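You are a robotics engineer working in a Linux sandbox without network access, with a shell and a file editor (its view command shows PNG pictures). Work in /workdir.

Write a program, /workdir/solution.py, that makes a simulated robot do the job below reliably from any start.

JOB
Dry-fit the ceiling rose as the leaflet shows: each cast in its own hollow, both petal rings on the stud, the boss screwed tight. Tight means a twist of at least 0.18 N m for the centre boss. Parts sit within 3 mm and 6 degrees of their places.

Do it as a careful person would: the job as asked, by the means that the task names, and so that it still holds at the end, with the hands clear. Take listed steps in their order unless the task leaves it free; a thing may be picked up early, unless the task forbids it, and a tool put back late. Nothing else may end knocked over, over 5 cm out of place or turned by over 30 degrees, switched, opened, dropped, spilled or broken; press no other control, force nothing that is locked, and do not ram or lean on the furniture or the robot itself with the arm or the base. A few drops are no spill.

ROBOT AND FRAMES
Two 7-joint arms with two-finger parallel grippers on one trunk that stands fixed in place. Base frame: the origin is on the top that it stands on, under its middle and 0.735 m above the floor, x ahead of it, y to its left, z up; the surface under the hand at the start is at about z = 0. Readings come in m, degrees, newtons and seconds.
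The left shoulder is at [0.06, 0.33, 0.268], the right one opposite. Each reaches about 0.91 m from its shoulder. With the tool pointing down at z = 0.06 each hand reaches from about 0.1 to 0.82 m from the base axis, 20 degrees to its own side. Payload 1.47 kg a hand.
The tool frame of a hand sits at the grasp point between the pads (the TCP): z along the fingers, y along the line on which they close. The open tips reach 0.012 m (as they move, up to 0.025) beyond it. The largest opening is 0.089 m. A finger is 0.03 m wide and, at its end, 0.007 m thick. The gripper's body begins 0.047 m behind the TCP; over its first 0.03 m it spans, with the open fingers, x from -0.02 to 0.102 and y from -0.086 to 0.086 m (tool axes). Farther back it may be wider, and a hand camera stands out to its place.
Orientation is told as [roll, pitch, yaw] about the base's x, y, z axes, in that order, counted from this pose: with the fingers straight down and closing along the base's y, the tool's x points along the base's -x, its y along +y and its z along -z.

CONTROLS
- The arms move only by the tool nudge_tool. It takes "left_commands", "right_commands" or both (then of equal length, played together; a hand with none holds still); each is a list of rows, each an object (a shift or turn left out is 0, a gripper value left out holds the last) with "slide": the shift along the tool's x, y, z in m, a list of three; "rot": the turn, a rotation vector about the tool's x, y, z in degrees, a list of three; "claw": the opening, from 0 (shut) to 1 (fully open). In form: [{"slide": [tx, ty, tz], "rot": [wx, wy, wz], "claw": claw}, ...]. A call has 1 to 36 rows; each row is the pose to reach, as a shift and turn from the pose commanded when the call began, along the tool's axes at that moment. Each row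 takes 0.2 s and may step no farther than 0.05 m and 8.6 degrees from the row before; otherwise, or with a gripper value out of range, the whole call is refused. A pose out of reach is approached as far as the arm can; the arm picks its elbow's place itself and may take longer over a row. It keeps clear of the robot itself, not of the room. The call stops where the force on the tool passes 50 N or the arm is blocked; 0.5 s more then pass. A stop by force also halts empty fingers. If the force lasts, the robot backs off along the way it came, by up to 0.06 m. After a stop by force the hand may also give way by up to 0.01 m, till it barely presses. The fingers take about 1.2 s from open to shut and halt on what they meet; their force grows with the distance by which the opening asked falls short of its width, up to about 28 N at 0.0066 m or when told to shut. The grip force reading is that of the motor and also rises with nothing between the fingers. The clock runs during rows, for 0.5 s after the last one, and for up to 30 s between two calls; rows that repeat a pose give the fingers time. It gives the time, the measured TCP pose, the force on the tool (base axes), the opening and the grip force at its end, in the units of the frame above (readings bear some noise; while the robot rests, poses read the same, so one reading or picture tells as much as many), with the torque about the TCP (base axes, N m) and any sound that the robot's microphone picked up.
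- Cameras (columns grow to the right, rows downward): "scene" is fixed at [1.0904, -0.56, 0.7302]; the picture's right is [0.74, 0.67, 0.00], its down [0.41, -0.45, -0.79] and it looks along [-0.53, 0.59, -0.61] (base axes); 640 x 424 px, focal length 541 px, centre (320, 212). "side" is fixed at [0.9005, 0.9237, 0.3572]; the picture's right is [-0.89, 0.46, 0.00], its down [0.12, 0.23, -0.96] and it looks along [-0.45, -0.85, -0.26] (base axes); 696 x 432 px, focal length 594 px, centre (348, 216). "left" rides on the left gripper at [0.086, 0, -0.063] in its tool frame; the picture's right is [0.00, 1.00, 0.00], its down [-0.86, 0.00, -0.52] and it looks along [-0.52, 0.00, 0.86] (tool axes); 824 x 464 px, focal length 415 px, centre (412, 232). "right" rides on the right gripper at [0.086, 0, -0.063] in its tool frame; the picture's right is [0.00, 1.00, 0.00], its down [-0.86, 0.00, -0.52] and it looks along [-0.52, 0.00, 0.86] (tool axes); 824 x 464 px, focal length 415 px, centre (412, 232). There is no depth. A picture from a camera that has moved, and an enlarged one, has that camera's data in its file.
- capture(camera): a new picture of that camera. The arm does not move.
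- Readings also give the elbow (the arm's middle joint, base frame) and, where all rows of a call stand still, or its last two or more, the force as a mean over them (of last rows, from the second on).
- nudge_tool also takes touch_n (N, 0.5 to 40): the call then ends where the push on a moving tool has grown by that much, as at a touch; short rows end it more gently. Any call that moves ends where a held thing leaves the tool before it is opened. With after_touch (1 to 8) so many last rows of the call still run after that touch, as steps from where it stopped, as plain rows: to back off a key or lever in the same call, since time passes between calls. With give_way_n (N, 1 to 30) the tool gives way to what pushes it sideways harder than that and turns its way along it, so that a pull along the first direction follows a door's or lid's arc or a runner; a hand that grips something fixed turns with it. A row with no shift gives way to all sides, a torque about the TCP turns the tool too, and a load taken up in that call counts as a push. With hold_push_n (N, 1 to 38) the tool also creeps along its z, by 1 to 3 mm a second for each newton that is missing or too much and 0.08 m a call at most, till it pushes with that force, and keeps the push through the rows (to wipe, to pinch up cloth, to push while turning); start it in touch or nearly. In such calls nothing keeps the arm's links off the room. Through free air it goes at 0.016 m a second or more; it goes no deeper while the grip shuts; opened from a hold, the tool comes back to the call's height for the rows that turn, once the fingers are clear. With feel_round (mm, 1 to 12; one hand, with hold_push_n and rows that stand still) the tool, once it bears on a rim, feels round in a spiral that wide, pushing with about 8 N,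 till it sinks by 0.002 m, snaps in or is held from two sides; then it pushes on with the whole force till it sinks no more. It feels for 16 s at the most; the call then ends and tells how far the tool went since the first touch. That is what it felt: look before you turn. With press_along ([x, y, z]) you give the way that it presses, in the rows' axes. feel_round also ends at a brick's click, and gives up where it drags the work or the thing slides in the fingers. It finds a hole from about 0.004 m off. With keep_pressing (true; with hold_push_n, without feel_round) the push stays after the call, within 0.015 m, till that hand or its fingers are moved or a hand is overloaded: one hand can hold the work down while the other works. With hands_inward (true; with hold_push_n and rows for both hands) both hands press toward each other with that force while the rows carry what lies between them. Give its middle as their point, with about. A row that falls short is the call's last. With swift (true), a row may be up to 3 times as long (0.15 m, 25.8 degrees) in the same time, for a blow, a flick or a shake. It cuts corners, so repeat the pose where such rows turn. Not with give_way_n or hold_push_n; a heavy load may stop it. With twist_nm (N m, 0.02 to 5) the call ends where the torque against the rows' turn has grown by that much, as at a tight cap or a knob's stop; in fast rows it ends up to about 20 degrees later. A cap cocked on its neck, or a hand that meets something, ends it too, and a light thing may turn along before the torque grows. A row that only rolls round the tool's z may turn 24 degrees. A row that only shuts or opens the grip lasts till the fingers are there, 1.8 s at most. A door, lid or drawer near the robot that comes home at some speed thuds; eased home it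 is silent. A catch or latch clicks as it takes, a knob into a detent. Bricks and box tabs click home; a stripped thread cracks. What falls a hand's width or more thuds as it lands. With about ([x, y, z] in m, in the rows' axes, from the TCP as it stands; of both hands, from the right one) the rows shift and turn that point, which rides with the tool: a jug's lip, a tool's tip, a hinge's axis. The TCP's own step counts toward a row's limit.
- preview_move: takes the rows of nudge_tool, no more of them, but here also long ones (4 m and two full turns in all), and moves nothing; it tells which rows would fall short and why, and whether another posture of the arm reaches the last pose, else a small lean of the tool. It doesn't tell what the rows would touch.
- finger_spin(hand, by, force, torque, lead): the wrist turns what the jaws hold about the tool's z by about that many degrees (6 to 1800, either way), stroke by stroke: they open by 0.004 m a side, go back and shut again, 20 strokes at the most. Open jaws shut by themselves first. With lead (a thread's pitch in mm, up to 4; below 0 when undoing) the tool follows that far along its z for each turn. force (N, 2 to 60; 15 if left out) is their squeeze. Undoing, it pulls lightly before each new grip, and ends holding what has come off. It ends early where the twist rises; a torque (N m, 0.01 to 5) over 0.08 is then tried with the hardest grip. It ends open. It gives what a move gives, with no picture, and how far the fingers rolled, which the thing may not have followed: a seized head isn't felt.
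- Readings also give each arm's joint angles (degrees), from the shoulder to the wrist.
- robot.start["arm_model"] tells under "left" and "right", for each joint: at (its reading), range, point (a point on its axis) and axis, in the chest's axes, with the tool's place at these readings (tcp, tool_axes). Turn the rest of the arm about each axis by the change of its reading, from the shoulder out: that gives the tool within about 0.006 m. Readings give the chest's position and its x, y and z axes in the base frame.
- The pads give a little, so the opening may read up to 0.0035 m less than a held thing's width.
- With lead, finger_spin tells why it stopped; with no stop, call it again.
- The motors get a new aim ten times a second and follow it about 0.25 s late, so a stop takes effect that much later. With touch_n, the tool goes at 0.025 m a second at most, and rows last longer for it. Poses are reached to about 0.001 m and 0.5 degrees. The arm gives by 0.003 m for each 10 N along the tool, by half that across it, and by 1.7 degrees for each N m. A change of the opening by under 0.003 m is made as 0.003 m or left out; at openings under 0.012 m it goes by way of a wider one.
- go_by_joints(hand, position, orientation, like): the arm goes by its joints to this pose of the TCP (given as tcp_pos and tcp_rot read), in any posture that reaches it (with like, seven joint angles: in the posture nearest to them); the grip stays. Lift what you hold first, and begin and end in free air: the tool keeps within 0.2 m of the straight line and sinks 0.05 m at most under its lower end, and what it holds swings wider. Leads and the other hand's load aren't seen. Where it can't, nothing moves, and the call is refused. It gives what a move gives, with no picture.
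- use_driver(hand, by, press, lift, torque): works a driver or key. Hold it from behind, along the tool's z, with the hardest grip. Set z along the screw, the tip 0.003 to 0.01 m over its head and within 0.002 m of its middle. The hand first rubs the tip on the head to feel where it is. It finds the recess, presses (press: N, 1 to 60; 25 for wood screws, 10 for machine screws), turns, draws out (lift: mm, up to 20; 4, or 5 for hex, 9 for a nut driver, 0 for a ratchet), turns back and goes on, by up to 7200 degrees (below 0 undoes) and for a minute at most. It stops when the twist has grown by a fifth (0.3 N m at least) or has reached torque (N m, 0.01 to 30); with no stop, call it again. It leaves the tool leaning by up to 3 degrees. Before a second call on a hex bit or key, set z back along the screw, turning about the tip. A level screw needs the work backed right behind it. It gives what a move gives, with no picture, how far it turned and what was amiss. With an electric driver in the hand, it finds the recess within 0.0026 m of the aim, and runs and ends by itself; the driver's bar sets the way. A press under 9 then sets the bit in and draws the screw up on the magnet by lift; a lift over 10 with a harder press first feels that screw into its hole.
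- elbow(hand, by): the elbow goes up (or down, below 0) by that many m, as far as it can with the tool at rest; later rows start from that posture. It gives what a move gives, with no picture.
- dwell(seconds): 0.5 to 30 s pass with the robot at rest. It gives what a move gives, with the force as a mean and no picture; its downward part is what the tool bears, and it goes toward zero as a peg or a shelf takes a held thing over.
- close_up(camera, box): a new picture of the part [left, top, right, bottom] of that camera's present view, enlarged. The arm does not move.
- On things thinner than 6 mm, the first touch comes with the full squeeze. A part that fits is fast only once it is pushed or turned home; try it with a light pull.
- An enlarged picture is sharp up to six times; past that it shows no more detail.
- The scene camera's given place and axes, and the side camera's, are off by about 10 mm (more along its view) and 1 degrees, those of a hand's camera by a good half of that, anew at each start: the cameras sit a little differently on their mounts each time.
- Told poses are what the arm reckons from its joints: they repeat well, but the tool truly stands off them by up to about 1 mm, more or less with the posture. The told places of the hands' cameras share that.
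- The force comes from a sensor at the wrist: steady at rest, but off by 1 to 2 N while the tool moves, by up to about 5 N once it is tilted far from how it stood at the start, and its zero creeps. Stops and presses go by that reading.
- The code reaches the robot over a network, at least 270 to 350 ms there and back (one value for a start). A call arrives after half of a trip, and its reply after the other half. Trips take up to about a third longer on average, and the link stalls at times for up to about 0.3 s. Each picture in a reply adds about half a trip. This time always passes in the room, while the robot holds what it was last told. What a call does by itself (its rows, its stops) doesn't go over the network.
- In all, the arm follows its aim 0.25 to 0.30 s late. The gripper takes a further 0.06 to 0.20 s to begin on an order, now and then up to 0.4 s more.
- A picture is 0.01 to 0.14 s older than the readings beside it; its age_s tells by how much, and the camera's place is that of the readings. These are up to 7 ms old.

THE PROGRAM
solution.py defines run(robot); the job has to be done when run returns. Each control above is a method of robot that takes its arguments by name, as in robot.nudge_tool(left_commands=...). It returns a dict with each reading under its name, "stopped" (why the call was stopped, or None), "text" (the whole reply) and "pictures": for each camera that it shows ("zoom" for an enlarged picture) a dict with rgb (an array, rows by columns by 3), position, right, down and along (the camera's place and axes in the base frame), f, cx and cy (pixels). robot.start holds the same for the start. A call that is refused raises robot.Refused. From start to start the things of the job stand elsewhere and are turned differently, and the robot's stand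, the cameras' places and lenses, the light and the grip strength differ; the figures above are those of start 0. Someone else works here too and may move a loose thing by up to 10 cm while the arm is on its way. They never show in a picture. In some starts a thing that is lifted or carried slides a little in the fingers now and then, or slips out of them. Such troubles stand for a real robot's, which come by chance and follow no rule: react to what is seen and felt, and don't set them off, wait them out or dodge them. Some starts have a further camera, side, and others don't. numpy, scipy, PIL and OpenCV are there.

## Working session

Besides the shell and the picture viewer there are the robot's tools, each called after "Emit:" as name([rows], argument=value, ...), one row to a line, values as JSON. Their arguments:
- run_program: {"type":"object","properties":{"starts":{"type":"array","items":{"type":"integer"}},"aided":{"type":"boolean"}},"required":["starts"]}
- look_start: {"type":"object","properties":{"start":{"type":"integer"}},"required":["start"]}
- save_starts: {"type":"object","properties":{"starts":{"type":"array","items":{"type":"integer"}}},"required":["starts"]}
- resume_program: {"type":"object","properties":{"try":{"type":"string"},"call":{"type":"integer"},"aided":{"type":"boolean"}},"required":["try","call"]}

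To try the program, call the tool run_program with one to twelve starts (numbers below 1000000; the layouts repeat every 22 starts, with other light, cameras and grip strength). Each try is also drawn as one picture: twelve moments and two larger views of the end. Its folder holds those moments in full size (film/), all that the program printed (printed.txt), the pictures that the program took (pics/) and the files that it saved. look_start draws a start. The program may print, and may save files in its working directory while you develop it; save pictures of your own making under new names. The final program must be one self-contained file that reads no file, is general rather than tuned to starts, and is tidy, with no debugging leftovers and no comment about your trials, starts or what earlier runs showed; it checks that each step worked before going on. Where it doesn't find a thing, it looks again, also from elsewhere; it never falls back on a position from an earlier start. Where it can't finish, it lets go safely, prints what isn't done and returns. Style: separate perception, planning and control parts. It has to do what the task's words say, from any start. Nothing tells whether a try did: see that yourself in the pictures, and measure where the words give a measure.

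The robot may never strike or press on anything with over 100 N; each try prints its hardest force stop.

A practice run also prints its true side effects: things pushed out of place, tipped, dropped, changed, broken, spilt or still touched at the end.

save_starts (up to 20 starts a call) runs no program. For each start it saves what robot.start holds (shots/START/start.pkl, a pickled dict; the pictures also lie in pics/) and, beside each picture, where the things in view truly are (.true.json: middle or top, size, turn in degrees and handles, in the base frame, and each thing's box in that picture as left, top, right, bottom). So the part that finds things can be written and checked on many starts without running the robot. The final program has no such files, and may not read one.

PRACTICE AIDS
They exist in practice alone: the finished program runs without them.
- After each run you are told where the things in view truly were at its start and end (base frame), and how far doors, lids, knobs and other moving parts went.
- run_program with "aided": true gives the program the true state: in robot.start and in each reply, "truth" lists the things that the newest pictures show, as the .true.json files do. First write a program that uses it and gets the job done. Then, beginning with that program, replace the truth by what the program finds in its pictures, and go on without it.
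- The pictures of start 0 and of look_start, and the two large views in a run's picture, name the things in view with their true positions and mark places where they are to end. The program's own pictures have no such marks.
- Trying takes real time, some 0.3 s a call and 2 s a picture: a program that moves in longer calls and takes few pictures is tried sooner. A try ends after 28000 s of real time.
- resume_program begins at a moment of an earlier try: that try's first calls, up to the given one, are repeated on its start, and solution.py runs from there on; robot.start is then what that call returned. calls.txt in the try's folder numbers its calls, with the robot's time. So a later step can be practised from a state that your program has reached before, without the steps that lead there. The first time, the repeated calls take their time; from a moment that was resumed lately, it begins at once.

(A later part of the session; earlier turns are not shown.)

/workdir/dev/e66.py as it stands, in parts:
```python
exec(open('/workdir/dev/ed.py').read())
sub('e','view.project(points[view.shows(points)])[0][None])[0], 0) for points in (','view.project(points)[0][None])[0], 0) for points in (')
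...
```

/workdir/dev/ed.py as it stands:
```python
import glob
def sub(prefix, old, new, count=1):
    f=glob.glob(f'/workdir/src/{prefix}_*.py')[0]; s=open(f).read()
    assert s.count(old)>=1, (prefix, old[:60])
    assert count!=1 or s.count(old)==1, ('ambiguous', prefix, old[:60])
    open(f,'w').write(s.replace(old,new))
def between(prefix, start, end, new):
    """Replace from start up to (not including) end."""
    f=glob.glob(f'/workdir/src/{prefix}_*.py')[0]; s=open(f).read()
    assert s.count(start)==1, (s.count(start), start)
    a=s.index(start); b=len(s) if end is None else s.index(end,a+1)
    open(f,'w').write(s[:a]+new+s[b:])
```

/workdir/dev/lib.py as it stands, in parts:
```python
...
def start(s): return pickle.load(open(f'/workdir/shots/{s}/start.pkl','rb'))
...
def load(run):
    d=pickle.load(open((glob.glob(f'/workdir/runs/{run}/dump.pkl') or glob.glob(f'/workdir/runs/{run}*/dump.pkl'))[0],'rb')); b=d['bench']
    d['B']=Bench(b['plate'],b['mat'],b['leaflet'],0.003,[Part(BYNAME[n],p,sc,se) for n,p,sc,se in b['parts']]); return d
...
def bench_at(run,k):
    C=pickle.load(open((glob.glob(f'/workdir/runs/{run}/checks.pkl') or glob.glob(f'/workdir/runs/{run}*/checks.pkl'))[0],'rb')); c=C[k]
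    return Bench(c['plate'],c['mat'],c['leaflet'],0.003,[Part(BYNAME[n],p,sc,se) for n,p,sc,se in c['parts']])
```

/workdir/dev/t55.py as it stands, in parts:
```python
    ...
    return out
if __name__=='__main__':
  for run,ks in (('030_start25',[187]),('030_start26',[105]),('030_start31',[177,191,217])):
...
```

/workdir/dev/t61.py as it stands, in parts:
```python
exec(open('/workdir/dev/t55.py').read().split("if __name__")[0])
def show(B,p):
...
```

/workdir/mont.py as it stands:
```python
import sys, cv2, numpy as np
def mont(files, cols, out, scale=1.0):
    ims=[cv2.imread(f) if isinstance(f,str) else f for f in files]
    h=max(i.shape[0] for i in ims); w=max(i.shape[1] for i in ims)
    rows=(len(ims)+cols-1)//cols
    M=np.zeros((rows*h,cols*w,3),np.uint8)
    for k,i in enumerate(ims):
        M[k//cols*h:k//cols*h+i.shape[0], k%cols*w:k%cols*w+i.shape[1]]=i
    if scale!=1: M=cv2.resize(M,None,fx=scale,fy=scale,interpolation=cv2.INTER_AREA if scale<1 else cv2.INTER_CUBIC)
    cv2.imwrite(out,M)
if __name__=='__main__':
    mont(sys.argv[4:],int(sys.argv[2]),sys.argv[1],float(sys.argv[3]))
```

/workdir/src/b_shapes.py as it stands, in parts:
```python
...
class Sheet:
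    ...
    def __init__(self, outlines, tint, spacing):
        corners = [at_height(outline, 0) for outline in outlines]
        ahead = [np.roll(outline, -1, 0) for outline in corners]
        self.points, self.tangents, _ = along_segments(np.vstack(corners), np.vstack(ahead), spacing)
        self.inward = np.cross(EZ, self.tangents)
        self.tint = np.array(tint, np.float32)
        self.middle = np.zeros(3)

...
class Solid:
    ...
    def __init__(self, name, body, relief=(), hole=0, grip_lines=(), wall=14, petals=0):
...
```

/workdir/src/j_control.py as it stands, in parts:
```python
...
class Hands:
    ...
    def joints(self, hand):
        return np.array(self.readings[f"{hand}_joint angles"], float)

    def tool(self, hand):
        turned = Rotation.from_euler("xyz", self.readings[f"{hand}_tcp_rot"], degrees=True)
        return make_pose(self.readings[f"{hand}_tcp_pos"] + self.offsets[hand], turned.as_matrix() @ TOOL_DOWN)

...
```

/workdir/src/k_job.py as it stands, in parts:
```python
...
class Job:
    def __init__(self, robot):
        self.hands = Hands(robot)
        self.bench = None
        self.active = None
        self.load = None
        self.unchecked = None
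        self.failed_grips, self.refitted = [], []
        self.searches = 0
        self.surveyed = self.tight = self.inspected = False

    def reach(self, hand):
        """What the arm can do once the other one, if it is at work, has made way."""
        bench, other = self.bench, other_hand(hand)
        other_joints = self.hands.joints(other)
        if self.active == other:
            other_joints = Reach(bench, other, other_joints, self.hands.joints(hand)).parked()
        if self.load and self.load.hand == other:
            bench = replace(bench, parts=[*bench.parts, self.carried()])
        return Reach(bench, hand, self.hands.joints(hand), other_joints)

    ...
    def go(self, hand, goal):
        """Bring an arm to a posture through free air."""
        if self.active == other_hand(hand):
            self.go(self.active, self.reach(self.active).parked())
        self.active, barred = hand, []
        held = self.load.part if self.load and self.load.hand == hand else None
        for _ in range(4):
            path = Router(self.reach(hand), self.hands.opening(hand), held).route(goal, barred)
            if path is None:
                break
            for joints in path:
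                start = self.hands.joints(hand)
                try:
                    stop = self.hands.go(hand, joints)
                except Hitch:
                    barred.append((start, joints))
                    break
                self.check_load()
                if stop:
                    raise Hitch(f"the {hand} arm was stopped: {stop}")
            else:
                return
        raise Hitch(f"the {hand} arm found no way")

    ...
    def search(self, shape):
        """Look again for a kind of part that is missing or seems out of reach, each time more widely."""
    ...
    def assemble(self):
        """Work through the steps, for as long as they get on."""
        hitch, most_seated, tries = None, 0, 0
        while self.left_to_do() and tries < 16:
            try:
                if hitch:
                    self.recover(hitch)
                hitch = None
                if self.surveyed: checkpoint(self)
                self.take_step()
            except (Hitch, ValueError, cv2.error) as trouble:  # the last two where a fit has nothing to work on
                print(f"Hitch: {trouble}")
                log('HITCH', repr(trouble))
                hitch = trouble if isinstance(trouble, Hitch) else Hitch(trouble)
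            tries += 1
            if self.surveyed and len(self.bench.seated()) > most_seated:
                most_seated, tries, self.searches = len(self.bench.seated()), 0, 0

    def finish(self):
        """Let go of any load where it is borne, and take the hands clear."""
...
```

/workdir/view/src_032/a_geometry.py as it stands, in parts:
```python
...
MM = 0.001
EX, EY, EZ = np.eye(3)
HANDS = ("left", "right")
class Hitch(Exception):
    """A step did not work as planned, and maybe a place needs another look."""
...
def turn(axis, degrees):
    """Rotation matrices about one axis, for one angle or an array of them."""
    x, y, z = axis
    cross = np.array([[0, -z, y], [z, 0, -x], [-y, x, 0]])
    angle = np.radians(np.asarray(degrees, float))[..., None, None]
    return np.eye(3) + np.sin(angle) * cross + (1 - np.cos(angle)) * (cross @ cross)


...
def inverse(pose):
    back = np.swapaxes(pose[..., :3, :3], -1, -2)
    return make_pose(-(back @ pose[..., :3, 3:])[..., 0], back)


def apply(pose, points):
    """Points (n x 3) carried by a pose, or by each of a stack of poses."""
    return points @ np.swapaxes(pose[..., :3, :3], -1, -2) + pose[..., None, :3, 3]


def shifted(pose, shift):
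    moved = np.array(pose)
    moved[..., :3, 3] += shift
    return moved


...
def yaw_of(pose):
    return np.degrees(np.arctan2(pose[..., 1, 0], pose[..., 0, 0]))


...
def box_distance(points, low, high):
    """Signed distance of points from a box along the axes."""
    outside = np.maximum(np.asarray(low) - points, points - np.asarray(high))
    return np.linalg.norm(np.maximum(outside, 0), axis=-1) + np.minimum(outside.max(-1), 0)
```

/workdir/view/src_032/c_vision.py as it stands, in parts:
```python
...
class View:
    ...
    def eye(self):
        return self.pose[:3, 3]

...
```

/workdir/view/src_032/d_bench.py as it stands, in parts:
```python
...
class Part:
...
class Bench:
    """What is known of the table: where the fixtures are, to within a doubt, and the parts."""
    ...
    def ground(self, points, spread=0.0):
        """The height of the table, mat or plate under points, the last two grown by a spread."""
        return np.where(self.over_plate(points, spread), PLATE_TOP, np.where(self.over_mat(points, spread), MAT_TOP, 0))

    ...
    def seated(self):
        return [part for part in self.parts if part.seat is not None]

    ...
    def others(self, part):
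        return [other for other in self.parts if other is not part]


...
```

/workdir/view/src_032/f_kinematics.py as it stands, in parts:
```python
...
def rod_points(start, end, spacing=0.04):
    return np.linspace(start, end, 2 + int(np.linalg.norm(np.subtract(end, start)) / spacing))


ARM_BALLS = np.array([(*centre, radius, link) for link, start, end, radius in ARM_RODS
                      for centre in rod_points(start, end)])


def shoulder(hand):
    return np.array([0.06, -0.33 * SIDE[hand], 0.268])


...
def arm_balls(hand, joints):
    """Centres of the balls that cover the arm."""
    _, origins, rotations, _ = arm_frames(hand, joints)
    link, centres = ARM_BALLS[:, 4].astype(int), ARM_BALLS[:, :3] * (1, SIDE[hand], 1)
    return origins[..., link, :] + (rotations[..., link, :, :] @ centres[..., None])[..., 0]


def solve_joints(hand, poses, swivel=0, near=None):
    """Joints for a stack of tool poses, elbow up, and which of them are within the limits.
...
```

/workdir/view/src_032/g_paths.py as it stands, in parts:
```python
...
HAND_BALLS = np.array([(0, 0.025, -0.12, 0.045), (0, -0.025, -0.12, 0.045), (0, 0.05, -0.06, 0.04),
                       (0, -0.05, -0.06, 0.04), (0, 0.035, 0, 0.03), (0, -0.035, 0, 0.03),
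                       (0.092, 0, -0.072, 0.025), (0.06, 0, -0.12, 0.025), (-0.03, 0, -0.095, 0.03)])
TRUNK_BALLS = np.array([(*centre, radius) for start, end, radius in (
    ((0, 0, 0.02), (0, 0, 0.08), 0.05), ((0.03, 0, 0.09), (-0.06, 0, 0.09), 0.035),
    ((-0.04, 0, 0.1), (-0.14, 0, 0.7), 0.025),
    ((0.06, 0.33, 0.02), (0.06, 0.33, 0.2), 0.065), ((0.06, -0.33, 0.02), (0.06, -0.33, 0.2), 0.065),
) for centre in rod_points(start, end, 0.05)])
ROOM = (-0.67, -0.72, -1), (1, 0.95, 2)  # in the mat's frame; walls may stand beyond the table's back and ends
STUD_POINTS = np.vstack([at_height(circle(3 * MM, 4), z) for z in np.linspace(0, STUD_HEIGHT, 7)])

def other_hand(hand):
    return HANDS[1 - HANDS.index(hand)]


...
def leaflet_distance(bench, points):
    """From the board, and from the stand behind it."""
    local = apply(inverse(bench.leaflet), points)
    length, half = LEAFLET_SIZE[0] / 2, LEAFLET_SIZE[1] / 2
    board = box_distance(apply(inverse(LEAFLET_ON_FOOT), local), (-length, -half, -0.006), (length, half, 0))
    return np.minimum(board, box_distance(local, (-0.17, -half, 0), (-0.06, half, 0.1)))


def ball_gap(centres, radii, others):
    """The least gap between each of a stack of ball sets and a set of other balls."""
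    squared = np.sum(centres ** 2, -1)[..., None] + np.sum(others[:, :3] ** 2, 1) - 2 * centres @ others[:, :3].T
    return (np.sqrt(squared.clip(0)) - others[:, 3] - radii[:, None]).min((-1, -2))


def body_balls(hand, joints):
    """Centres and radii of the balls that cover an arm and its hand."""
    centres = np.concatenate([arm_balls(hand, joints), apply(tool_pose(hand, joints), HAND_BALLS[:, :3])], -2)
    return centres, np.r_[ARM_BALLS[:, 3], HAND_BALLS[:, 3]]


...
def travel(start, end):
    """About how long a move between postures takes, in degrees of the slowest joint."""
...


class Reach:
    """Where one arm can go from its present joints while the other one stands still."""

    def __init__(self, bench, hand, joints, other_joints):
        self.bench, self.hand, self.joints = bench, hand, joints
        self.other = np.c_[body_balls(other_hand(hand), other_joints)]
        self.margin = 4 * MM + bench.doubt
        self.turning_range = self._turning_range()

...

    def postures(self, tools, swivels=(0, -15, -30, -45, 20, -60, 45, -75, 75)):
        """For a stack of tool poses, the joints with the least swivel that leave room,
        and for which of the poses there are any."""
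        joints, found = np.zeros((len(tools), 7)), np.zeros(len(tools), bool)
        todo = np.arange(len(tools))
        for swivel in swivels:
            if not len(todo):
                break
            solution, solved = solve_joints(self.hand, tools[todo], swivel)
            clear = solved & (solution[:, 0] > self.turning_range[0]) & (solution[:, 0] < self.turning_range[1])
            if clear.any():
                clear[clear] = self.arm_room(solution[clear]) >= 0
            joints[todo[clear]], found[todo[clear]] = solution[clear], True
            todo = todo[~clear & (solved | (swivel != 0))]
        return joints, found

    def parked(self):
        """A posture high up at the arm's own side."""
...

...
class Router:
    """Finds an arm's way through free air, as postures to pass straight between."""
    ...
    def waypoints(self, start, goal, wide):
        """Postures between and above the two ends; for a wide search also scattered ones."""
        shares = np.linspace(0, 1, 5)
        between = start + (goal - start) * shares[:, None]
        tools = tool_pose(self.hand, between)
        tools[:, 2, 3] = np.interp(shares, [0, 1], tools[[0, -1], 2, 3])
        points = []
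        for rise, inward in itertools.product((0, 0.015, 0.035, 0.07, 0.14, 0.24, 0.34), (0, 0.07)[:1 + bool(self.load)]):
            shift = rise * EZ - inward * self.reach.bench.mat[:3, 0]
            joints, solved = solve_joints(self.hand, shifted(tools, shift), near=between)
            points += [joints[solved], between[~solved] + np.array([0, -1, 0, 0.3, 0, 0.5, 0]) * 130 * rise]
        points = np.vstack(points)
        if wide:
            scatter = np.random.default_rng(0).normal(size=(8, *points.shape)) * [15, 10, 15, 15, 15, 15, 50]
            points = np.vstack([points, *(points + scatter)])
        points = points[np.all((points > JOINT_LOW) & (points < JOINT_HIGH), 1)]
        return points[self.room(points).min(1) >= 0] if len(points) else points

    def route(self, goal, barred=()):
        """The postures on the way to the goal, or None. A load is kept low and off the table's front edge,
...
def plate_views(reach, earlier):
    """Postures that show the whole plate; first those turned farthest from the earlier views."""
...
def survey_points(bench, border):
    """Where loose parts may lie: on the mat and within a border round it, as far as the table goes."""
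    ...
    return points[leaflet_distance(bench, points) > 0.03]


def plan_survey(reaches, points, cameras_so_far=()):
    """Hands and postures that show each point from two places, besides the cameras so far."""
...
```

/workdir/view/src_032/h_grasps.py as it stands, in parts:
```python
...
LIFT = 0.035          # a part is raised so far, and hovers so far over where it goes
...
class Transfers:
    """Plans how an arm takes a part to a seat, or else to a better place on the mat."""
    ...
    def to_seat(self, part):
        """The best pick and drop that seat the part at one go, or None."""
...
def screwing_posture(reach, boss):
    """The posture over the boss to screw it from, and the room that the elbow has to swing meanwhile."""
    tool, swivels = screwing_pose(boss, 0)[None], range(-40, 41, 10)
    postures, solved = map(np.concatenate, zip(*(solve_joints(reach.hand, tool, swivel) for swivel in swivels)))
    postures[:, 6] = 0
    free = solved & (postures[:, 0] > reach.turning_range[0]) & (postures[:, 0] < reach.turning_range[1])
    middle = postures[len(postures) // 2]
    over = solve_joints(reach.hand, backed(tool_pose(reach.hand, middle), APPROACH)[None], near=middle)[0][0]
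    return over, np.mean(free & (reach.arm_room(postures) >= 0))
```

```bash
cd /workdir; cp -r src view/src_036; cat > /tmp/e.py <<'E'
exec(open('/workdir/dev/ed.py').read())
between('g','    def __init__(self, bench, hand, joints, other_joints):','    def postures(self',
'''    def __init__(self, bench, hand, joints, other_joints, shunned=()):
        """Shunned are postures to which no way has been found."""
        self.bench, self.hand, self.joints, self.shunned = bench, hand, joints, shunned
        self.other = np.c_[body_balls(other_hand(hand), other_joints)]
        self.turning_range = self._turning_range()

    def _turning_range(self):
        """How far the first joint turns either way before the shoulder's hub meets the leaflet."""
        angles = np.arange(-180.0, 181, 2)
        centres = arm_balls(self.hand, np.outer(angles, np.eye(7)[0]))[:, ON_HUB]
        gaps = (leaflet_distance(self.bench, centres) - ARM_BALLS[ON_HUB, 3]).min(1)
        clear = gaps > self.bench.doubt - MM
        stretch = np.cumsum(~clear)
        own = angles[stretch == stretch[clear][np.abs(angles[clear] - self.joints[0]).argmin()]]
        return own[0], own[-1]

    def arm_room(self, joints):
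        """For a stack of postures, the room left over from the margins that the arm keeps."""
        bench, (centres, radii) = self.bench, body_balls(self.hand, joints)
        link = np.r_[np.where(ON_HUB, 0, ARM_BALLS[:, 4]), [6] * len(HAND_BALLS)]
        arm, upper, outer, wrist = (link > 0) & (link < 6), link == 1, link >= 3, link >= 5
        # With the upper arm upright the robot holds its first joint only loosely.
        sway, pivot = 2 + 14 * np.exp(-np.abs(joints[:, 1]) / 7), shoulder(self.hand)
        swayed = [(centres[:, upper] - pivot) @ turn(EZ, way * sway) + pivot for way in (-1, 1)]
        leaflet = leaflet_distance(bench, np.hstack([centres[:, arm], *swayed]))
        to_ends = np.minimum(joints[:, 0] - self.turning_range[0], self.turning_range[1] - joints[:, 0])
        itself = np.linalg.norm(centres[:, wrist, None] - centres[:, None, link <= 1], axis=-1)
        return np.min([
            (leaflet - np.r_[radii[arm], radii[upper], radii[upper]]).min(1) - 4 * MM - bench.doubt,
            (to_ends - sway) * MM,
            (centres[:, arm, 2] - radii[arm] - bench.ground(centres[:, arm], 0.05)).min(1) - 0.042,
            (-box_distance(apply(inverse(bench.mat), centres), *ROOM) - radii).min(1),
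            ball_gap(centres[:, outer], radii[outer], TRUNK_BALLS) - 0.01,
            ball_gap(centres, radii, self.other) - 0.04,
            (itself - radii[wrist, None] - radii[link <= 1]).min((1, 2)) - 0.02], 0)

''')
sub('g','''            clear = solved & (solution[:, 0] > self.turning_range[0]) & (solution[:, 0] < self.turning_range[1])
''','''            clear = solved & np.all([travel(solution, posture) > 12 for posture in self.shunned], 0)
''')
sub('f','''                      for centre in rod_points(start, end)])
''','''                      for centre in rod_points(start, end)])
ON_HUB = (ARM_BALLS[:, 4] == 1) & (ARM_BALLS[:, 2] < 0.02)
''')
sub('h','''    free = solved & (postures[:, 0] > reach.turning_range[0]) & (postures[:, 0] < reach.turning_range[1])
''','')
sub('h','np.mean(free & (reach','np.mean(solved & (reach')
sub('g','np.random.default_rng(0).normal(size=(8, *points.shape))','DICE.normal(size=(8, *points.shape))')
sub('g','''STUD_POINTS =''','''DICE = np.random.default_rng(0)
STUD_POINTS =''')
sub('k','''        self.failed_grips, self.refitted = [], []
''','''        self.failed_grips, self.refitted = [], []
        self.shunned = {hand: [] for hand in HANDS}
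''')
sub('k','''        bench, other = self.bench, other_hand(hand)
        other_joints = self.hands.joints(other)
        if self.active == other:
            other_joints = Reach(bench, other, other_joints, self.hands.joints(hand)).parked()
''','''        bench, other = self.bench, other_hand(hand)
        other_joints = self.reach(other).parked() if self.active == other else self.hands.joints(other)
''')
sub('k','Reach(bench, hand, self.hands.joints(hand), other_joints)','Reach(bench, hand, self.hands.joints(hand), other_joints, self.shunned[hand])')
sub('k','''        raise Hitch(f"the {hand} arm found no way")''','''        self.shunned[hand].append(goal)
        raise Hitch(f"the {hand} arm found no way")''')
sub('k','''                most_seated, tries, self.searches = len(self.bench.seated()), 0, 0
''','''                most_seated, tries, self.searches = len(self.bench.seated()), 0, 0
                self.shunned = {hand: [] for hand in HANDS}
''')
E
python /tmp/e.py; grep -n "\.margin\|turning_range" src/*.py
python - <<'E'
import pickle,glob,numpy as np
for f in sorted(glob.glob('/workdir/shots/*/start.pkl'),key=lambda f:int(f.split('/')[3]))[:24]:
    s=pickle.load(open(f,'rb')); print(f.split('/')[3],s['left_tcp_pos'],s['left_joint angles'][:2],s['right_tcp_pos'],s['right_joint angles'][:2])
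E
for r in runs/03[36]_start*; do echo -n "$r: "; grep -m1 "go_by" $r/log.txt | cut -c1-110; done
```

```text
src/g_paths.py:99:        self.turning_range = self._turning_range()
src/g_paths.py:101:    def _turning_range(self):
src/g_paths.py:120:        to_ends = np.minimum(joints[:, 0] - self.turning_range[0], self.turning_range[1] - joints[:, 0])
0 [0.4156, 0.4878, 0.2861] [-63.4, -21.4] [0.3884, 0.0504, 0.3565] [45.0, 5.2]
1 [0.4977, 0.4347, 0.283] [-83.4, -13.6] [0.3861, -0.0692, 0.3182] [37.0, -12.0]
2 [0.4745, 0.3227, 0.265] [69.0, -25.5] [0.3893, -0.0411, 0.3383] [39.5, -8.0]
3 [0.2615, 0.6766, 0.3133] [-111.6, -22.3] [0.4627, -0.006, 0.2988] [25.9, 7.5]
4 [0.3551, 0.1653, 0.3369] [60.8, -30.6] [0.3807, -0.0913, 0.3362] [45.6, -15.5]
5 [0.4145, 0.3365, 0.2919] [-54.4, -34.7] [0.4547, -0.0849, 0.2698] [26.3, -2.4]
6 [0.4423, 0.1353, 0.2818] [47.0, -9.9] [0.4392, -0.2546, 0.3363] [86.4, -38.9]
7 [0.3581, 0.2932, 0.3308] [36.1, -37.9] [0.3905, -0.0289, 0.29] [80.3, -7.7]
8 [0.3646, 0.437, 0.3155] [-20.4, -30.7] [0.5009, -0.0153, 0.307] [17.9, 13.2]
9 [0.4213, 0.1915, 0.2919] [38.7, -18.4] [0.3781, -0.1038, 0.3113] [50.7, -17.8]
10 [0.4751, 0.4492, 0.2635] [2.4, -9.0] [0.4622, -0.0217, 0.2634] [25.8, 6.0]
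11 [0.3774, 0.1052, 0.332] [50.2, -17.9] [0.4122, -0.7076, 0.2517] [18.2, 59.5]
12 [0.3398, 0.3146, 0.3426] [54.8, -49.0] [0.3885, -0.0443, 0.2912] [37.1, -8.4]
13 [0.4337, 0.3749, 0.308] [79.1, 64.0] [0.3898, -0.0395, 0.3368] [37.6, -7.8]
14 [0.4588, 0.4323, 0.2524] [-23.9, -12.1] [0.3869, -0.061, 0.3236] [38.1, -10.9]
15 [0.3762, 0.2693, 0.3581] [58.3, -37.8] [0.3854, -0.0713, 0.3027] [39.3, -12.4]
16 [0.4673, 0.4305, 0.3052] [-39.8, -12.7] [0.455, -0.0852, 0.2585] [48.7, -2.1]
17 [0.3845, 0.2574, 0.3218] [81.1, -48.6] [0.3895, -0.042, 0.3141] [36.3, -8.2]
18 [0.3854, 0.2557, 0.2918] [51.1, -33.6] [0.4624, -0.0254, 0.285] [28.6, 5.0]
19 [0.3708, 0.2771, 0.3544] [76.1, -48.8] [0.3876, -0.0573, 0.3547] [40.8, -10.0]
20 [0.448, 0.1155, 0.269] [35.5, -6.4] [0.4139, -0.7057, 0.2947] [71.2, -18.8]
21 [0.4565, 0.3581, 0.2786] [63.4, -31.1] [0.4622, -0.0113, 0.3278] [25.7, 7.0]
22 [0.3807, 0.4094, 0.3028] [-46.3, -32.8] [0.4885, 0.0502, 0.2654] [33.8, 19.4]
23 [0.4306, 0.3938, 0.327] [-28.5, -20.8] [0.3889, -0.0417, 0.2933] [37.5, -8.0]
runs/033_start36: [   3]    #2 go_by r 2.9s [24, 14, 2, 93, 19, 82, -118] [0.486, -0.0395, 0.2705] op 0.0887 0.0 F [0.1, 0.3, 0.
runs/033_start38: [   4]    #2 go_by r 6.6s [47, -23, 3, 146, -50, 40, 85] [0.3943, -0.0521, 0.2563] op 0.0887 0.1 F [-0.1, -1.6
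runs/033_start41: [   3]    #2 go_by r 2.7s [67, -14, -29, 125, -7, 67, -158] [0.3934, -0.0925, 0.2538] op 0.0887 0.2 F [-0.2, -
runs/033_start42: [   4]    #2 go_by r 3.0s [26, -3, -2, 116, 0, 68, -116] [0.477, -0.1395, 0.2544] op 0.0889 0.0 F [0.0, 0.1, 0
runs/033_start44: [   3]    #2 go_by r 2.5s [43, 9, 5, 102, -1, 69, -112] [0.4111, 0.0548, 0.2545] op 0.0889 0.0 F [0.1, 0.4, 0.
runs/033_start46: [   3]    #2 go_by r 2.4s [37, -7, 0, 120, 0, 67, -143] [0.4066, -0.066, 0.2547] op 0.0889 0.1 F [0.1, -0.1, 0
runs/033_start50: [   5]    #2 go_by l 3.9s [43, 7, 2, 120, 37, 17, -48] [0.5005, -0.1004, 0.2567] op 0.0889 0.1 F [-0.1, -0.2, 
runs/033_start52: [   3]    #2 go_by r 3.1s [14, 37, 2, 66, 32, 101, -124] [0.551, -0.0492, 0.2566] op 0.0889 0.1 F [2.5, -0.1, 
runs/033_start55: [   3]    #2 go_by l 4.0s [48, 7, 1, 121, 32, 14, -40] [0.4709, -0.1323, 0.2566] op 0.0887 0.0 F [0.6, 0.4, 0.
runs/033_start56: [   2]    #2 go_by r 2.7s [36, -5, 4, 118, 0, 67, -121] [0.4068, -0.0468, 0.254] op 0.0887 0.1 F [-0.1, -0.1, 
runs/033_start57: [   2]    #2 go_by r 2.7s [20, 15, 4, 91, 18, 83, -120] [0.4989, -0.0536, 0.2709] op 0.0888 0.0 F [-0.3, -0.1,
runs/036_start37: [   2]    #2 go_by r 2.4s [38, -6, 3, 119, 0, 67, -138] [0.3906, -0.035, 0.2546] op 0.0888 0.1 F [-0.2, 0.2, 0
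runs/036_start39: [   2]    #2 go_by r 2.4s [36, -4, 3, 117, 0, 67, -141] [0.4114, -0.0468, 0.2545] op 0.0888 0.0 F [0.0, 0.1, 0
runs/036_start40: [   2]    #2 go_by r 2.3s [44, -6, -4, 119, 0, 67, -139] [0.3962, -0.0414, 0.2544] op 0.0888 0.1 F [0.4, -0.3,
runs/036_start43: [   2]    #2 go_by r 2.7s [32, -5, 8, 118, 1, 67, -120] [0.4013, -0.0376, 0.2541] op 0.0887 0.1 F [0.2, 0.1, 0
runs/036_start45: [   3]    #2 go_by r 2.4s [44, -4, -3, 118, 0, 67, -138] [0.3982, -0.0329, 0.2538] op 0.0888 0.0 F [-0.2, -0.1
runs/036_start47: [   3]    #2 go_by r 2.6s [44, -6, 1, 119, 0, 67, -115] [0.3728, -0.0169, 0.2542] op 0.089 0.0 F [0.3, -0.2, -
runs/036_start48: [   3]    #2 go_by r 2.6s [62, -19, -29, 129, -9, 68, -122] [0.3969, -0.1376, 0.2539] op 0.0889 0.0 F [0.2, 0.
runs/036_start49: [   2]    #2 go_by r 2.1s [36, -3, -1, 116, 0, 67, -145] [0.4378, -0.0708, 0.2542] op 0.0888 0.1 F [-0.3, 0.0,
runs/036_start51: [   3]    #2 go_by r 2.5s [30, -5, 10, 118, 1, 67, -121] [0.4035, -0.0419, 0.2539] op 0.0887 0.1 F [0.2, -0.5,
runs/036_start53: [   3]    #2 go_by r 3.0s [32, -9, 0, 122, 0, 66, -109] [0.4262, -0.1074, 0.2541] op 0.0887 0.1 F [0.0, 0.1, -
runs/036_start54: [   2]    #2 go_by r 2.3s [36, -3, 2, 116, 0, 67, -142] [0.4156, -0.0463, 0.2527] op 0.0888 0.0 F [0.0, 0.0, 0
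runs/036_start66: [   2]    #2 go_by r 2.9s [50, 14, 2, 96, 0, 71, -88] [0.397, 0.0977, 0.2541] op 0.0887 0.1 F [0.1, -0.1, -0.3
```

```bash
cd /workdir; cat > dev/t72.py <<'E'
exec(open('/workdir/dev/lib.py').read())
import re,os
rows={}
for f in sorted(glob.glob('/workdir/runs/*/checks.pkl')):
    run=f.split('/')[3]; s=int(re.search(r'start(\d+)',run).group(1))
    try: C=pickle.load(open(f,'rb'))
    except Exception: continue
    c=C[min(C)]; B=Bench(c['plate'],c['mat'],c['leaflet'],0.003,[])
    out=[]
    for h in HANDS:
        a=np.arange(-180.,181,2); cs=arm_balls(h,np.outer(a,np.eye(7)[0]))[:,ON_HUB]
        g=(leaflet_distance(B,cs)-ARM_BALLS[ON_HUB,3]).min(1); out+=[g.min()*1000,a[g.argmin()]]
    rows[s]=(s%22,s,*B.leaflet[:2,3]*1000,yaw_of(B.leaflet),*B.mat[:2,3]*1000,*out)
for r in sorted(rows.values()): print(' '.join('%7.1f'%x for x in r))
E
python dev/t72.py
```

```text
    0.0     0.0   288.4   -11.7    -1.0   500.4    39.2    27.8   -42.0     8.8   -18.0
    0.0    22.0   289.1   -11.6    -0.8   500.4    40.7    28.2   -42.0     9.1   -44.0
    0.0    44.0   287.7   -12.1    -0.6   499.2    40.6    28.0   -16.0     7.8   -44.0
    0.0    66.0   289.4   -12.1    -0.6   500.4    40.1    28.9   -42.0     8.7   -20.0
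    1.0     1.0   289.6   -26.6    -1.2   500.0   -60.0    41.3   -40.0    -2.9   -22.0
    1.0    23.0   289.3   -28.1    -0.8   500.3   -60.8    42.7   -40.0    -4.4   -48.0
    1.0    45.0   290.2   -26.4    -0.8   500.1   -61.1    41.6   -40.0    -2.5   -48.0
    2.0     2.0   268.8    34.4    -3.8   500.9   -59.3   -20.7   -28.0    48.2   -26.0
    2.0    24.0   269.6    33.6    -4.4   500.4   -59.9   -19.3   -54.0    48.7     0.0
    2.0    46.0   267.3    32.6    -4.1   499.9   -60.3   -20.2   -52.0    46.6     0.0
    3.0     3.0   288.6   -12.0    -2.3   502.2   -59.9    27.7   -44.0     9.4   -16.0
    3.0    25.0   285.4    -4.2    -1.7   499.1   -60.7    19.6   -44.0    14.3   -40.0
    3.0    47.0   286.1   -15.1    -1.9   500.3   -60.8    29.2   -42.0     5.3   -42.0
    4.0     4.0   271.7   -55.2    -1.7   499.8  -159.7    59.7   -32.0   -35.4   -48.0
    4.0    26.0   271.6   -45.5    -1.4   500.7  -160.0    51.0    -8.0   -27.8   -20.0
    4.0    48.0   271.4   -55.1    -1.5   499.4  -159.6    59.8   -32.0   -35.4   -48.0
    5.0     5.0   266.5   -37.7     0.3   501.2   -59.2    44.3   -30.0   -24.7   -44.0
    5.0    27.0   266.4   -38.8     0.2   501.3   -58.2    45.3   -30.0   -25.7   -44.0
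    5.0    49.0   265.0   -51.0    -0.3   499.7   -60.0    55.6    -4.0   -35.9   -22.0
    6.0     6.0   414.1  -409.3    40.6   538.4  -184.4   538.4   -28.0   -20.3  -116.0
    6.0    28.0   406.2  -398.6    41.1   537.5  -182.9   527.7    -2.0   -29.6  -112.0
    6.0    50.0   406.8  -403.3    41.7   536.1  -184.4   533.5    -2.0   -28.3  -116.0
    7.0     7.0   283.3    29.7    -1.7   499.5   -60.0    -9.1   -52.0    44.3   -34.0
    7.0    29.0   284.1    31.6    -2.0   500.6   -59.8    -9.9   -28.0    46.7    -8.0
    7.0    51.0   282.9    32.0    -2.1   498.4   -60.0   -10.9   -28.0    47.0    -8.0
    8.0     8.0   297.6    48.5    -1.8   500.9    -9.5   -12.1   -64.0    67.2   -36.0
    8.0    30.0   296.5    38.9    -1.9   500.1    -9.0    -6.6   -60.0    58.1   -36.0
    8.0    52.0   295.5    38.2    -2.0   498.8    -9.5    -6.8   -60.0    57.2   -36.0
    9.0     9.0   269.1   -50.2     4.1   499.6  -161.3    64.3   -24.0   -31.0   -60.0
    9.0    31.0   268.0   -52.0     4.5   500.5  -161.0    66.7   -24.0   -32.4   -36.0
    9.0    53.0   268.3   -49.6     4.4   499.8  -159.7    64.2   -24.0   -30.9   -60.0
   10.0    10.0   280.3     5.5     4.8   499.7   -61.2    15.2   -32.0    17.7   -48.0
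   10.0    32.0   279.9     6.3     4.8   499.2   -60.7    14.2    -8.0    18.1   -22.0
   10.0    54.0   277.4    17.3     5.1   497.5   -60.1     3.7    -8.0    26.0   -20.0
   11.0    11.0   455.4  -427.6    43.9   537.7  -184.5   574.8    -6.0    26.0  -100.0
   11.0    33.0   455.8  -428.6    44.3   536.6  -183.6   576.9    -6.0    27.1  -126.0
   11.0    55.0   448.6  -419.0    44.1   538.2  -184.7   565.6   -30.0    16.8   -98.0
   12.0    12.0   279.3     3.8     4.8   499.4   -58.3    16.4   -32.0    15.8   -48.0
   12.0    34.0   280.6     1.0     4.6   500.3   -60.8    19.2   -32.0    14.2   -48.0
   12.0    56.0   281.9    -7.6     4.5   500.1   -59.7    27.4   -32.0     8.1   -26.0
   13.0    13.0   292.7    12.3    -0.1   501.0   -59.7    10.2   -22.0    31.0   -42.0
   13.0    35.0   291.6    13.3     0.2   499.6   -58.6     8.8   -22.0    31.2   -42.0
   13.0    57.0   292.0    10.2     0.3   500.0   -60.5    11.7   -46.0    28.6   -18.0
   14.0    14.0   283.3     3.0    -5.1   500.1   -60.1    12.8   -26.0    24.6   -32.0
   14.0    36.0   284.2     4.3    -4.6   501.0   -59.1    12.2   -26.0    25.3    -8.0
   15.0    15.0   279.3   -16.9     5.1   502.0   -59.2    36.6    -4.0    -0.3   -54.0
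   15.0    37.0   277.0    -9.1     5.4   500.5   -61.2    29.0    -4.0     4.4   -26.0
   16.0    16.0   277.2   -29.5    -6.0   500.2   -59.7    36.2   -44.0    -6.2    -8.0
   16.0    38.0   277.6   -40.0    -6.6   500.4   -59.5    45.4   -18.0   -14.8   -34.0
   17.0    17.0   266.6    -6.8     3.4   500.9   -59.8    20.2   -28.0     0.1   -18.0
   17.0    39.0   265.0     3.9     3.3   500.4   -60.2     9.3    -4.0     8.7   -40.0
   18.0    40.0   280.6    17.1     2.9   500.0   -59.1     2.0   -38.0    27.8   -42.0
   19.0    19.0   275.3   -33.8    -4.7   499.9   -58.4    39.2   -40.0   -12.9   -36.0
   19.0    41.0   277.6   -45.9    -5.2   502.0   -58.9    50.8   -40.0   -22.1   -38.0
   20.0    20.0   394.9  -398.8    45.2   536.9  -184.3   535.2    -2.0   -38.5  -124.0
   20.0    42.0   390.1  -390.3    45.3   538.6  -182.9   526.3   -26.0   -45.3   -94.0
   21.0    21.0   263.0     2.3    -1.7   500.5   -59.2     3.4   -12.0    11.9   -30.0
   21.0    43.0   263.3     1.2    -1.7   501.3   -60.1     4.5   -12.0    10.9   -30.0
```

```bash
cd /workdir; cat > /tmp/e.py <<'E'
exec(open('/workdir/dev/ed.py').read())
sub('g','''        """How far the first joint turns either way before the shoulder's hub meets the leaflet."""
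''','''        """How far the first joint turns either way before the shoulder's hub meets the leaflet.
        An arm that stands beyond a narrow place may come out through it."""
''')
sub('g','''        clear = gaps > self.bench.doubt - MM
''','''        narrowest = gaps[(angles > self.joints[0] - 2) & (angles < 90)].min(initial=1)
        clear = gaps >= np.clip(narrowest, -5 * MM, self.bench.doubt - MM)
''')
E
python /tmp/e.py
cat > dev/t73.py <<'E'
# router stress test
exec(open('/workdir/dev/t55.py').read().split("if __name__")[0])
import re
rng=np.random.default_rng(int(sys.argv[2]))
runs=sorted(glob.glob('/workdir/runs/03[36]_start*/checks.pkl'))[int(sys.argv[1])::2]
tot=fail=0
for f in runs:
    run=f.split('/')[3]; C=pickle.load(open(f,'rb')); B=bench_at(run,min(C))
    B.leaflet=shifted(B.leaflet,np.r_[rng.normal(0,.002),rng.normal(0,.008),0])
    H={h:np.array([45,0,0,90,0,90,0.]) for h in HANDS}
    P={h:Reach(B,h,H[h],np.array([0,-30,0,60,0,90,0.])).parked() for h in HANDS}
    R={h:Reach(B,h,P[h],P[other_hand(h)]) for h in HANDS}
    pool={h:[('park',P[h])]+[('pv',j) for j in rng.permutation(plate_views(R[h],[]))[:4]] for h in HANDS}
    for h,j in plan_survey(list(R.values()),survey_points(B,.06)): pool[h].append(('sv',j))
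    loads=[]
    for p in rng.permutation(B.parts)[:7]:
        plan=Transfers(B,list(R.values())).to_seat(p)
        if plan: pool[plan[0].hand]+=[('pick',plan[0].joints),('drop',plan[1].joints)]; loads.append((p,*plan))
    t0=time.time(); worst=0; n=0
    for h in HANDS:
        for _ in range(14):
            a,b=(pool[h][k] for k in rng.choice(len(pool[h]),2,replace=False))
            t=time.time(); path=Router(Reach(B,h,a[1],P[other_hand(h)]),0.04 if 'pick' in (a[0],b[0]) else .089).route(b[1]); worst=max(worst,time.time()-t); tot+=1
            if path is None: fail+=1; print('  FAIL',run,h,a[0],a[1].round(),b[0],b[1].round(),R[h].turning_range,flush=True)
    for p,pick,drop in loads:
        h=pick.hand; B2=replace(B,parts=B.others(p)); q=solve_joints(h,shifted(pick.tool(p),LIFT*EZ)[None],near=pick.joints)[0][0]
        t=time.time(); path=Router(Reach(B2,h,q,P[other_hand(h)]),pick.width,Part(p.shape,inverse(pick.grip))).route(drop.joints); worst=max(worst,time.time()-t); tot+=1
        if path is None: fail+=1; print('  FAIL load',run,h,p.shape.name,q.round(),drop.joints.round(),flush=True)
    print(run,[tuple(map(int,R[h].turning_range)) for h in HANDS],'park',[int(P[h][0]) for h in HANDS],'plans',len(loads),'%.0fs worst %.1f'%(time.time()-t0,worst),flush=True)
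print(tot,fail)
E
export OMP_NUM_THREADS=1 OPENBLAS_NUM_THREADS=1; (python dev/t73.py 0 1 > /tmp/a0.txt 2>&1 & python dev/t73.py 1 1 > /tmp/a1.txt 2>&1; wait); cat /tmp/a0.txt /tmp/a1.txt
```

```text
033_start36 [(-180, 180), (-180, 180)] park [-25, -25] plans 7 1s worst 0.1
033_start41 [(-180, 180), (10, 180)] park [-25, 21] plans 6 2s worst 0.1
033_start44 [(-180, 180), (-180, 180)] park [-25, -25] plans 7 1s worst 0.1
033_start50 [(-180, 180), (-64, 180)] park [-25, -25] plans 6 1s worst 0.1
033_start55 [(-180, 180), (-180, 180)] park [-25, -25] plans 7 2s worst 0.2
033_start57 [(-180, 180), (-180, 180)] park [-25, -25] plans 6 1s worst 0.1
036_start39 [(-180, 180), (-180, 180)] park [-25, -25] plans 7 1s worst 0.1
036_start43 [(-180, 180), (-180, 180)] park [-25, -25] plans 7 1s worst 0.1
036_start47 [(-180, 180), (-180, 180)] park [-25, -25] plans 7 1s worst 0.1
036_start49 [(-180, 180), (10, 180)] park [-25, 21] plans 7 3s worst 1.0
036_start53 [(-180, 180), (-2, 180)] park [-25, 21] plans 7 7s worst 5.4
036_start66 [(-180, 180), (-180, 180)] park [-25, -25] plans 6 1s worst 0.1
416 0
033_start38 [(-180, 180), (8, 180)] park [-25, 21] plans 7 3s worst 1.0
033_start42 [(-180, 180), (-52, 180)] park [-25, -25] plans 6 1s worst 0.1
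033_start46 [(-2, 180), (-180, 180)] park [21, -25] plans 6 1s worst 0.1
033_start52 [(-20, 180), (-180, 180)] park [-3, -25] plans 7 1s worst 0.1
033_start56 [(-180, 180), (-180, 180)] park [-25, -25] plans 5 1s worst 0.2
036_start37 [(-180, 180), (-16, 180)] park [-25, -3] plans 7 1s worst 0.1
036_start40 [(-2, 180), (-180, 180)] park [21, -25] plans 7 1s worst 0.1
036_start45 [(-180, 180), (-18, 180)] park [-25, -3] plans 7 2s worst 0.1
036_start48 [(-180, 180), (6, 180)] park [-25, 21] plans 7 6s worst 1.9
036_start51 [(-14, 180), (-180, 180)] park [-3, -25] plans 7 1s worst 0.1
036_start54 [(2, 180), (-180, 180)] park [21, -25] plans 7 2s worst 0.2
381 0
```

```bash
cd /workdir; export OMP_NUM_THREADS=1 OPENBLAS_NUM_THREADS=1; (for s in 2 3 4; do python dev/t73.py 0 $s; done > /tmp/a0.txt 2>&1 & for s in 2 3 4; do python dev/t73.py 1 $s; done > /tmp/a1.txt 2>&1; wait); cat /tmp/a0.txt /tmp/a1.txt | grep -v "worst [01]\." 
```

```text
413 0
417 0
415 0
036_start48 [(-180, 180), (10, 180)] park [-25, 21] plans 7 8s worst 2.2
385 0
384 0
382 0
```

```bash
cd /workdir; grep -n "HITCH\|SEARCH\|STRAY" runs/036_start{37,39,40,45,47,48,49,51,53,66}/log.txt | cut -c1-200; grep -h "rests on" runs/036_*/printed.txt; python dev/t64.py '036*' | tail -20; grep -h COCKED runs/036_*/log.txt | awk '{print $(NF)}' | sort -n | tail -5
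```

```text
runs/036_start39/log.txt:84:[ 251] HITCH Hitch('the broad leaf slipped out of the fingers')
runs/036_start40/log.txt:116:[ 268] HITCH Hitch('the broad leaf slipped out of the fingers')
runs/036_start40/log.txt:233:[ 361] HITCH Hitch('the slim leaf is not seen in its seat')
runs/036_start40/log.txt:630:[ 712] HITCH Hitch('the beaded border is not seen in its seat')
runs/036_start48/log.txt:64:[ 248] HITCH Hitch('the broad leaf slipped out of the fingers')
runs/036_start48/log.txt:227:[ 362] HITCH Hitch('the slim leaf would not go home')
runs/036_start48/log.txt:647:[ 726] HITCH Hitch('the beaded border would not go home')
runs/036_start49/log.txt:113:[ 261] HITCH Hitch('the broad leaf was not between the fingers')
runs/036_start49/log.txt:132:[ 276] HITCH Hitch('the broad leaf slipped out of the fingers')
runs/036_start49/log.txt:547:[ 604] HITCH Hitch('the beaded border slipped out of the fingers')
runs/036_start51/log.txt:499:[ 563] HITCH Hitch('the beaded border was not between the fingers')
runs/036_start53/log.txt:219:[ 352] HITCH Hitch('the slim leaf was not between the fingers')
runs/036_start53/log.txt:593:[ 681] HITCH Hitch('the beaded border would not go home')
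runs/036_start66/log.txt:570:[ 614] HITCH Hitch('the beaded border was not between the fingers')
broad leaf 48 good 48 short pct [-0.3  -0.1   0.2   0.4   0.6   0.83  0.9   1.2 ] felt 4
slim leaf 47 good 47 short pct [-0.9  -0.4  -0.1   0.2   0.5   0.9   0.97  1.4 ] felt 4
flower 40 good 40 short pct [-0.8   -0.41  -0.025  0.2    0.625  1.51   2.     2.5  ] felt 5
beaded border 40 good 40 short pct [-1.4   -0.71  -0.2    0.1    0.425  0.7    1.315  1.6  ] felt 9
-0.02
-0.01
-0.01
-0.00
-0.00
```

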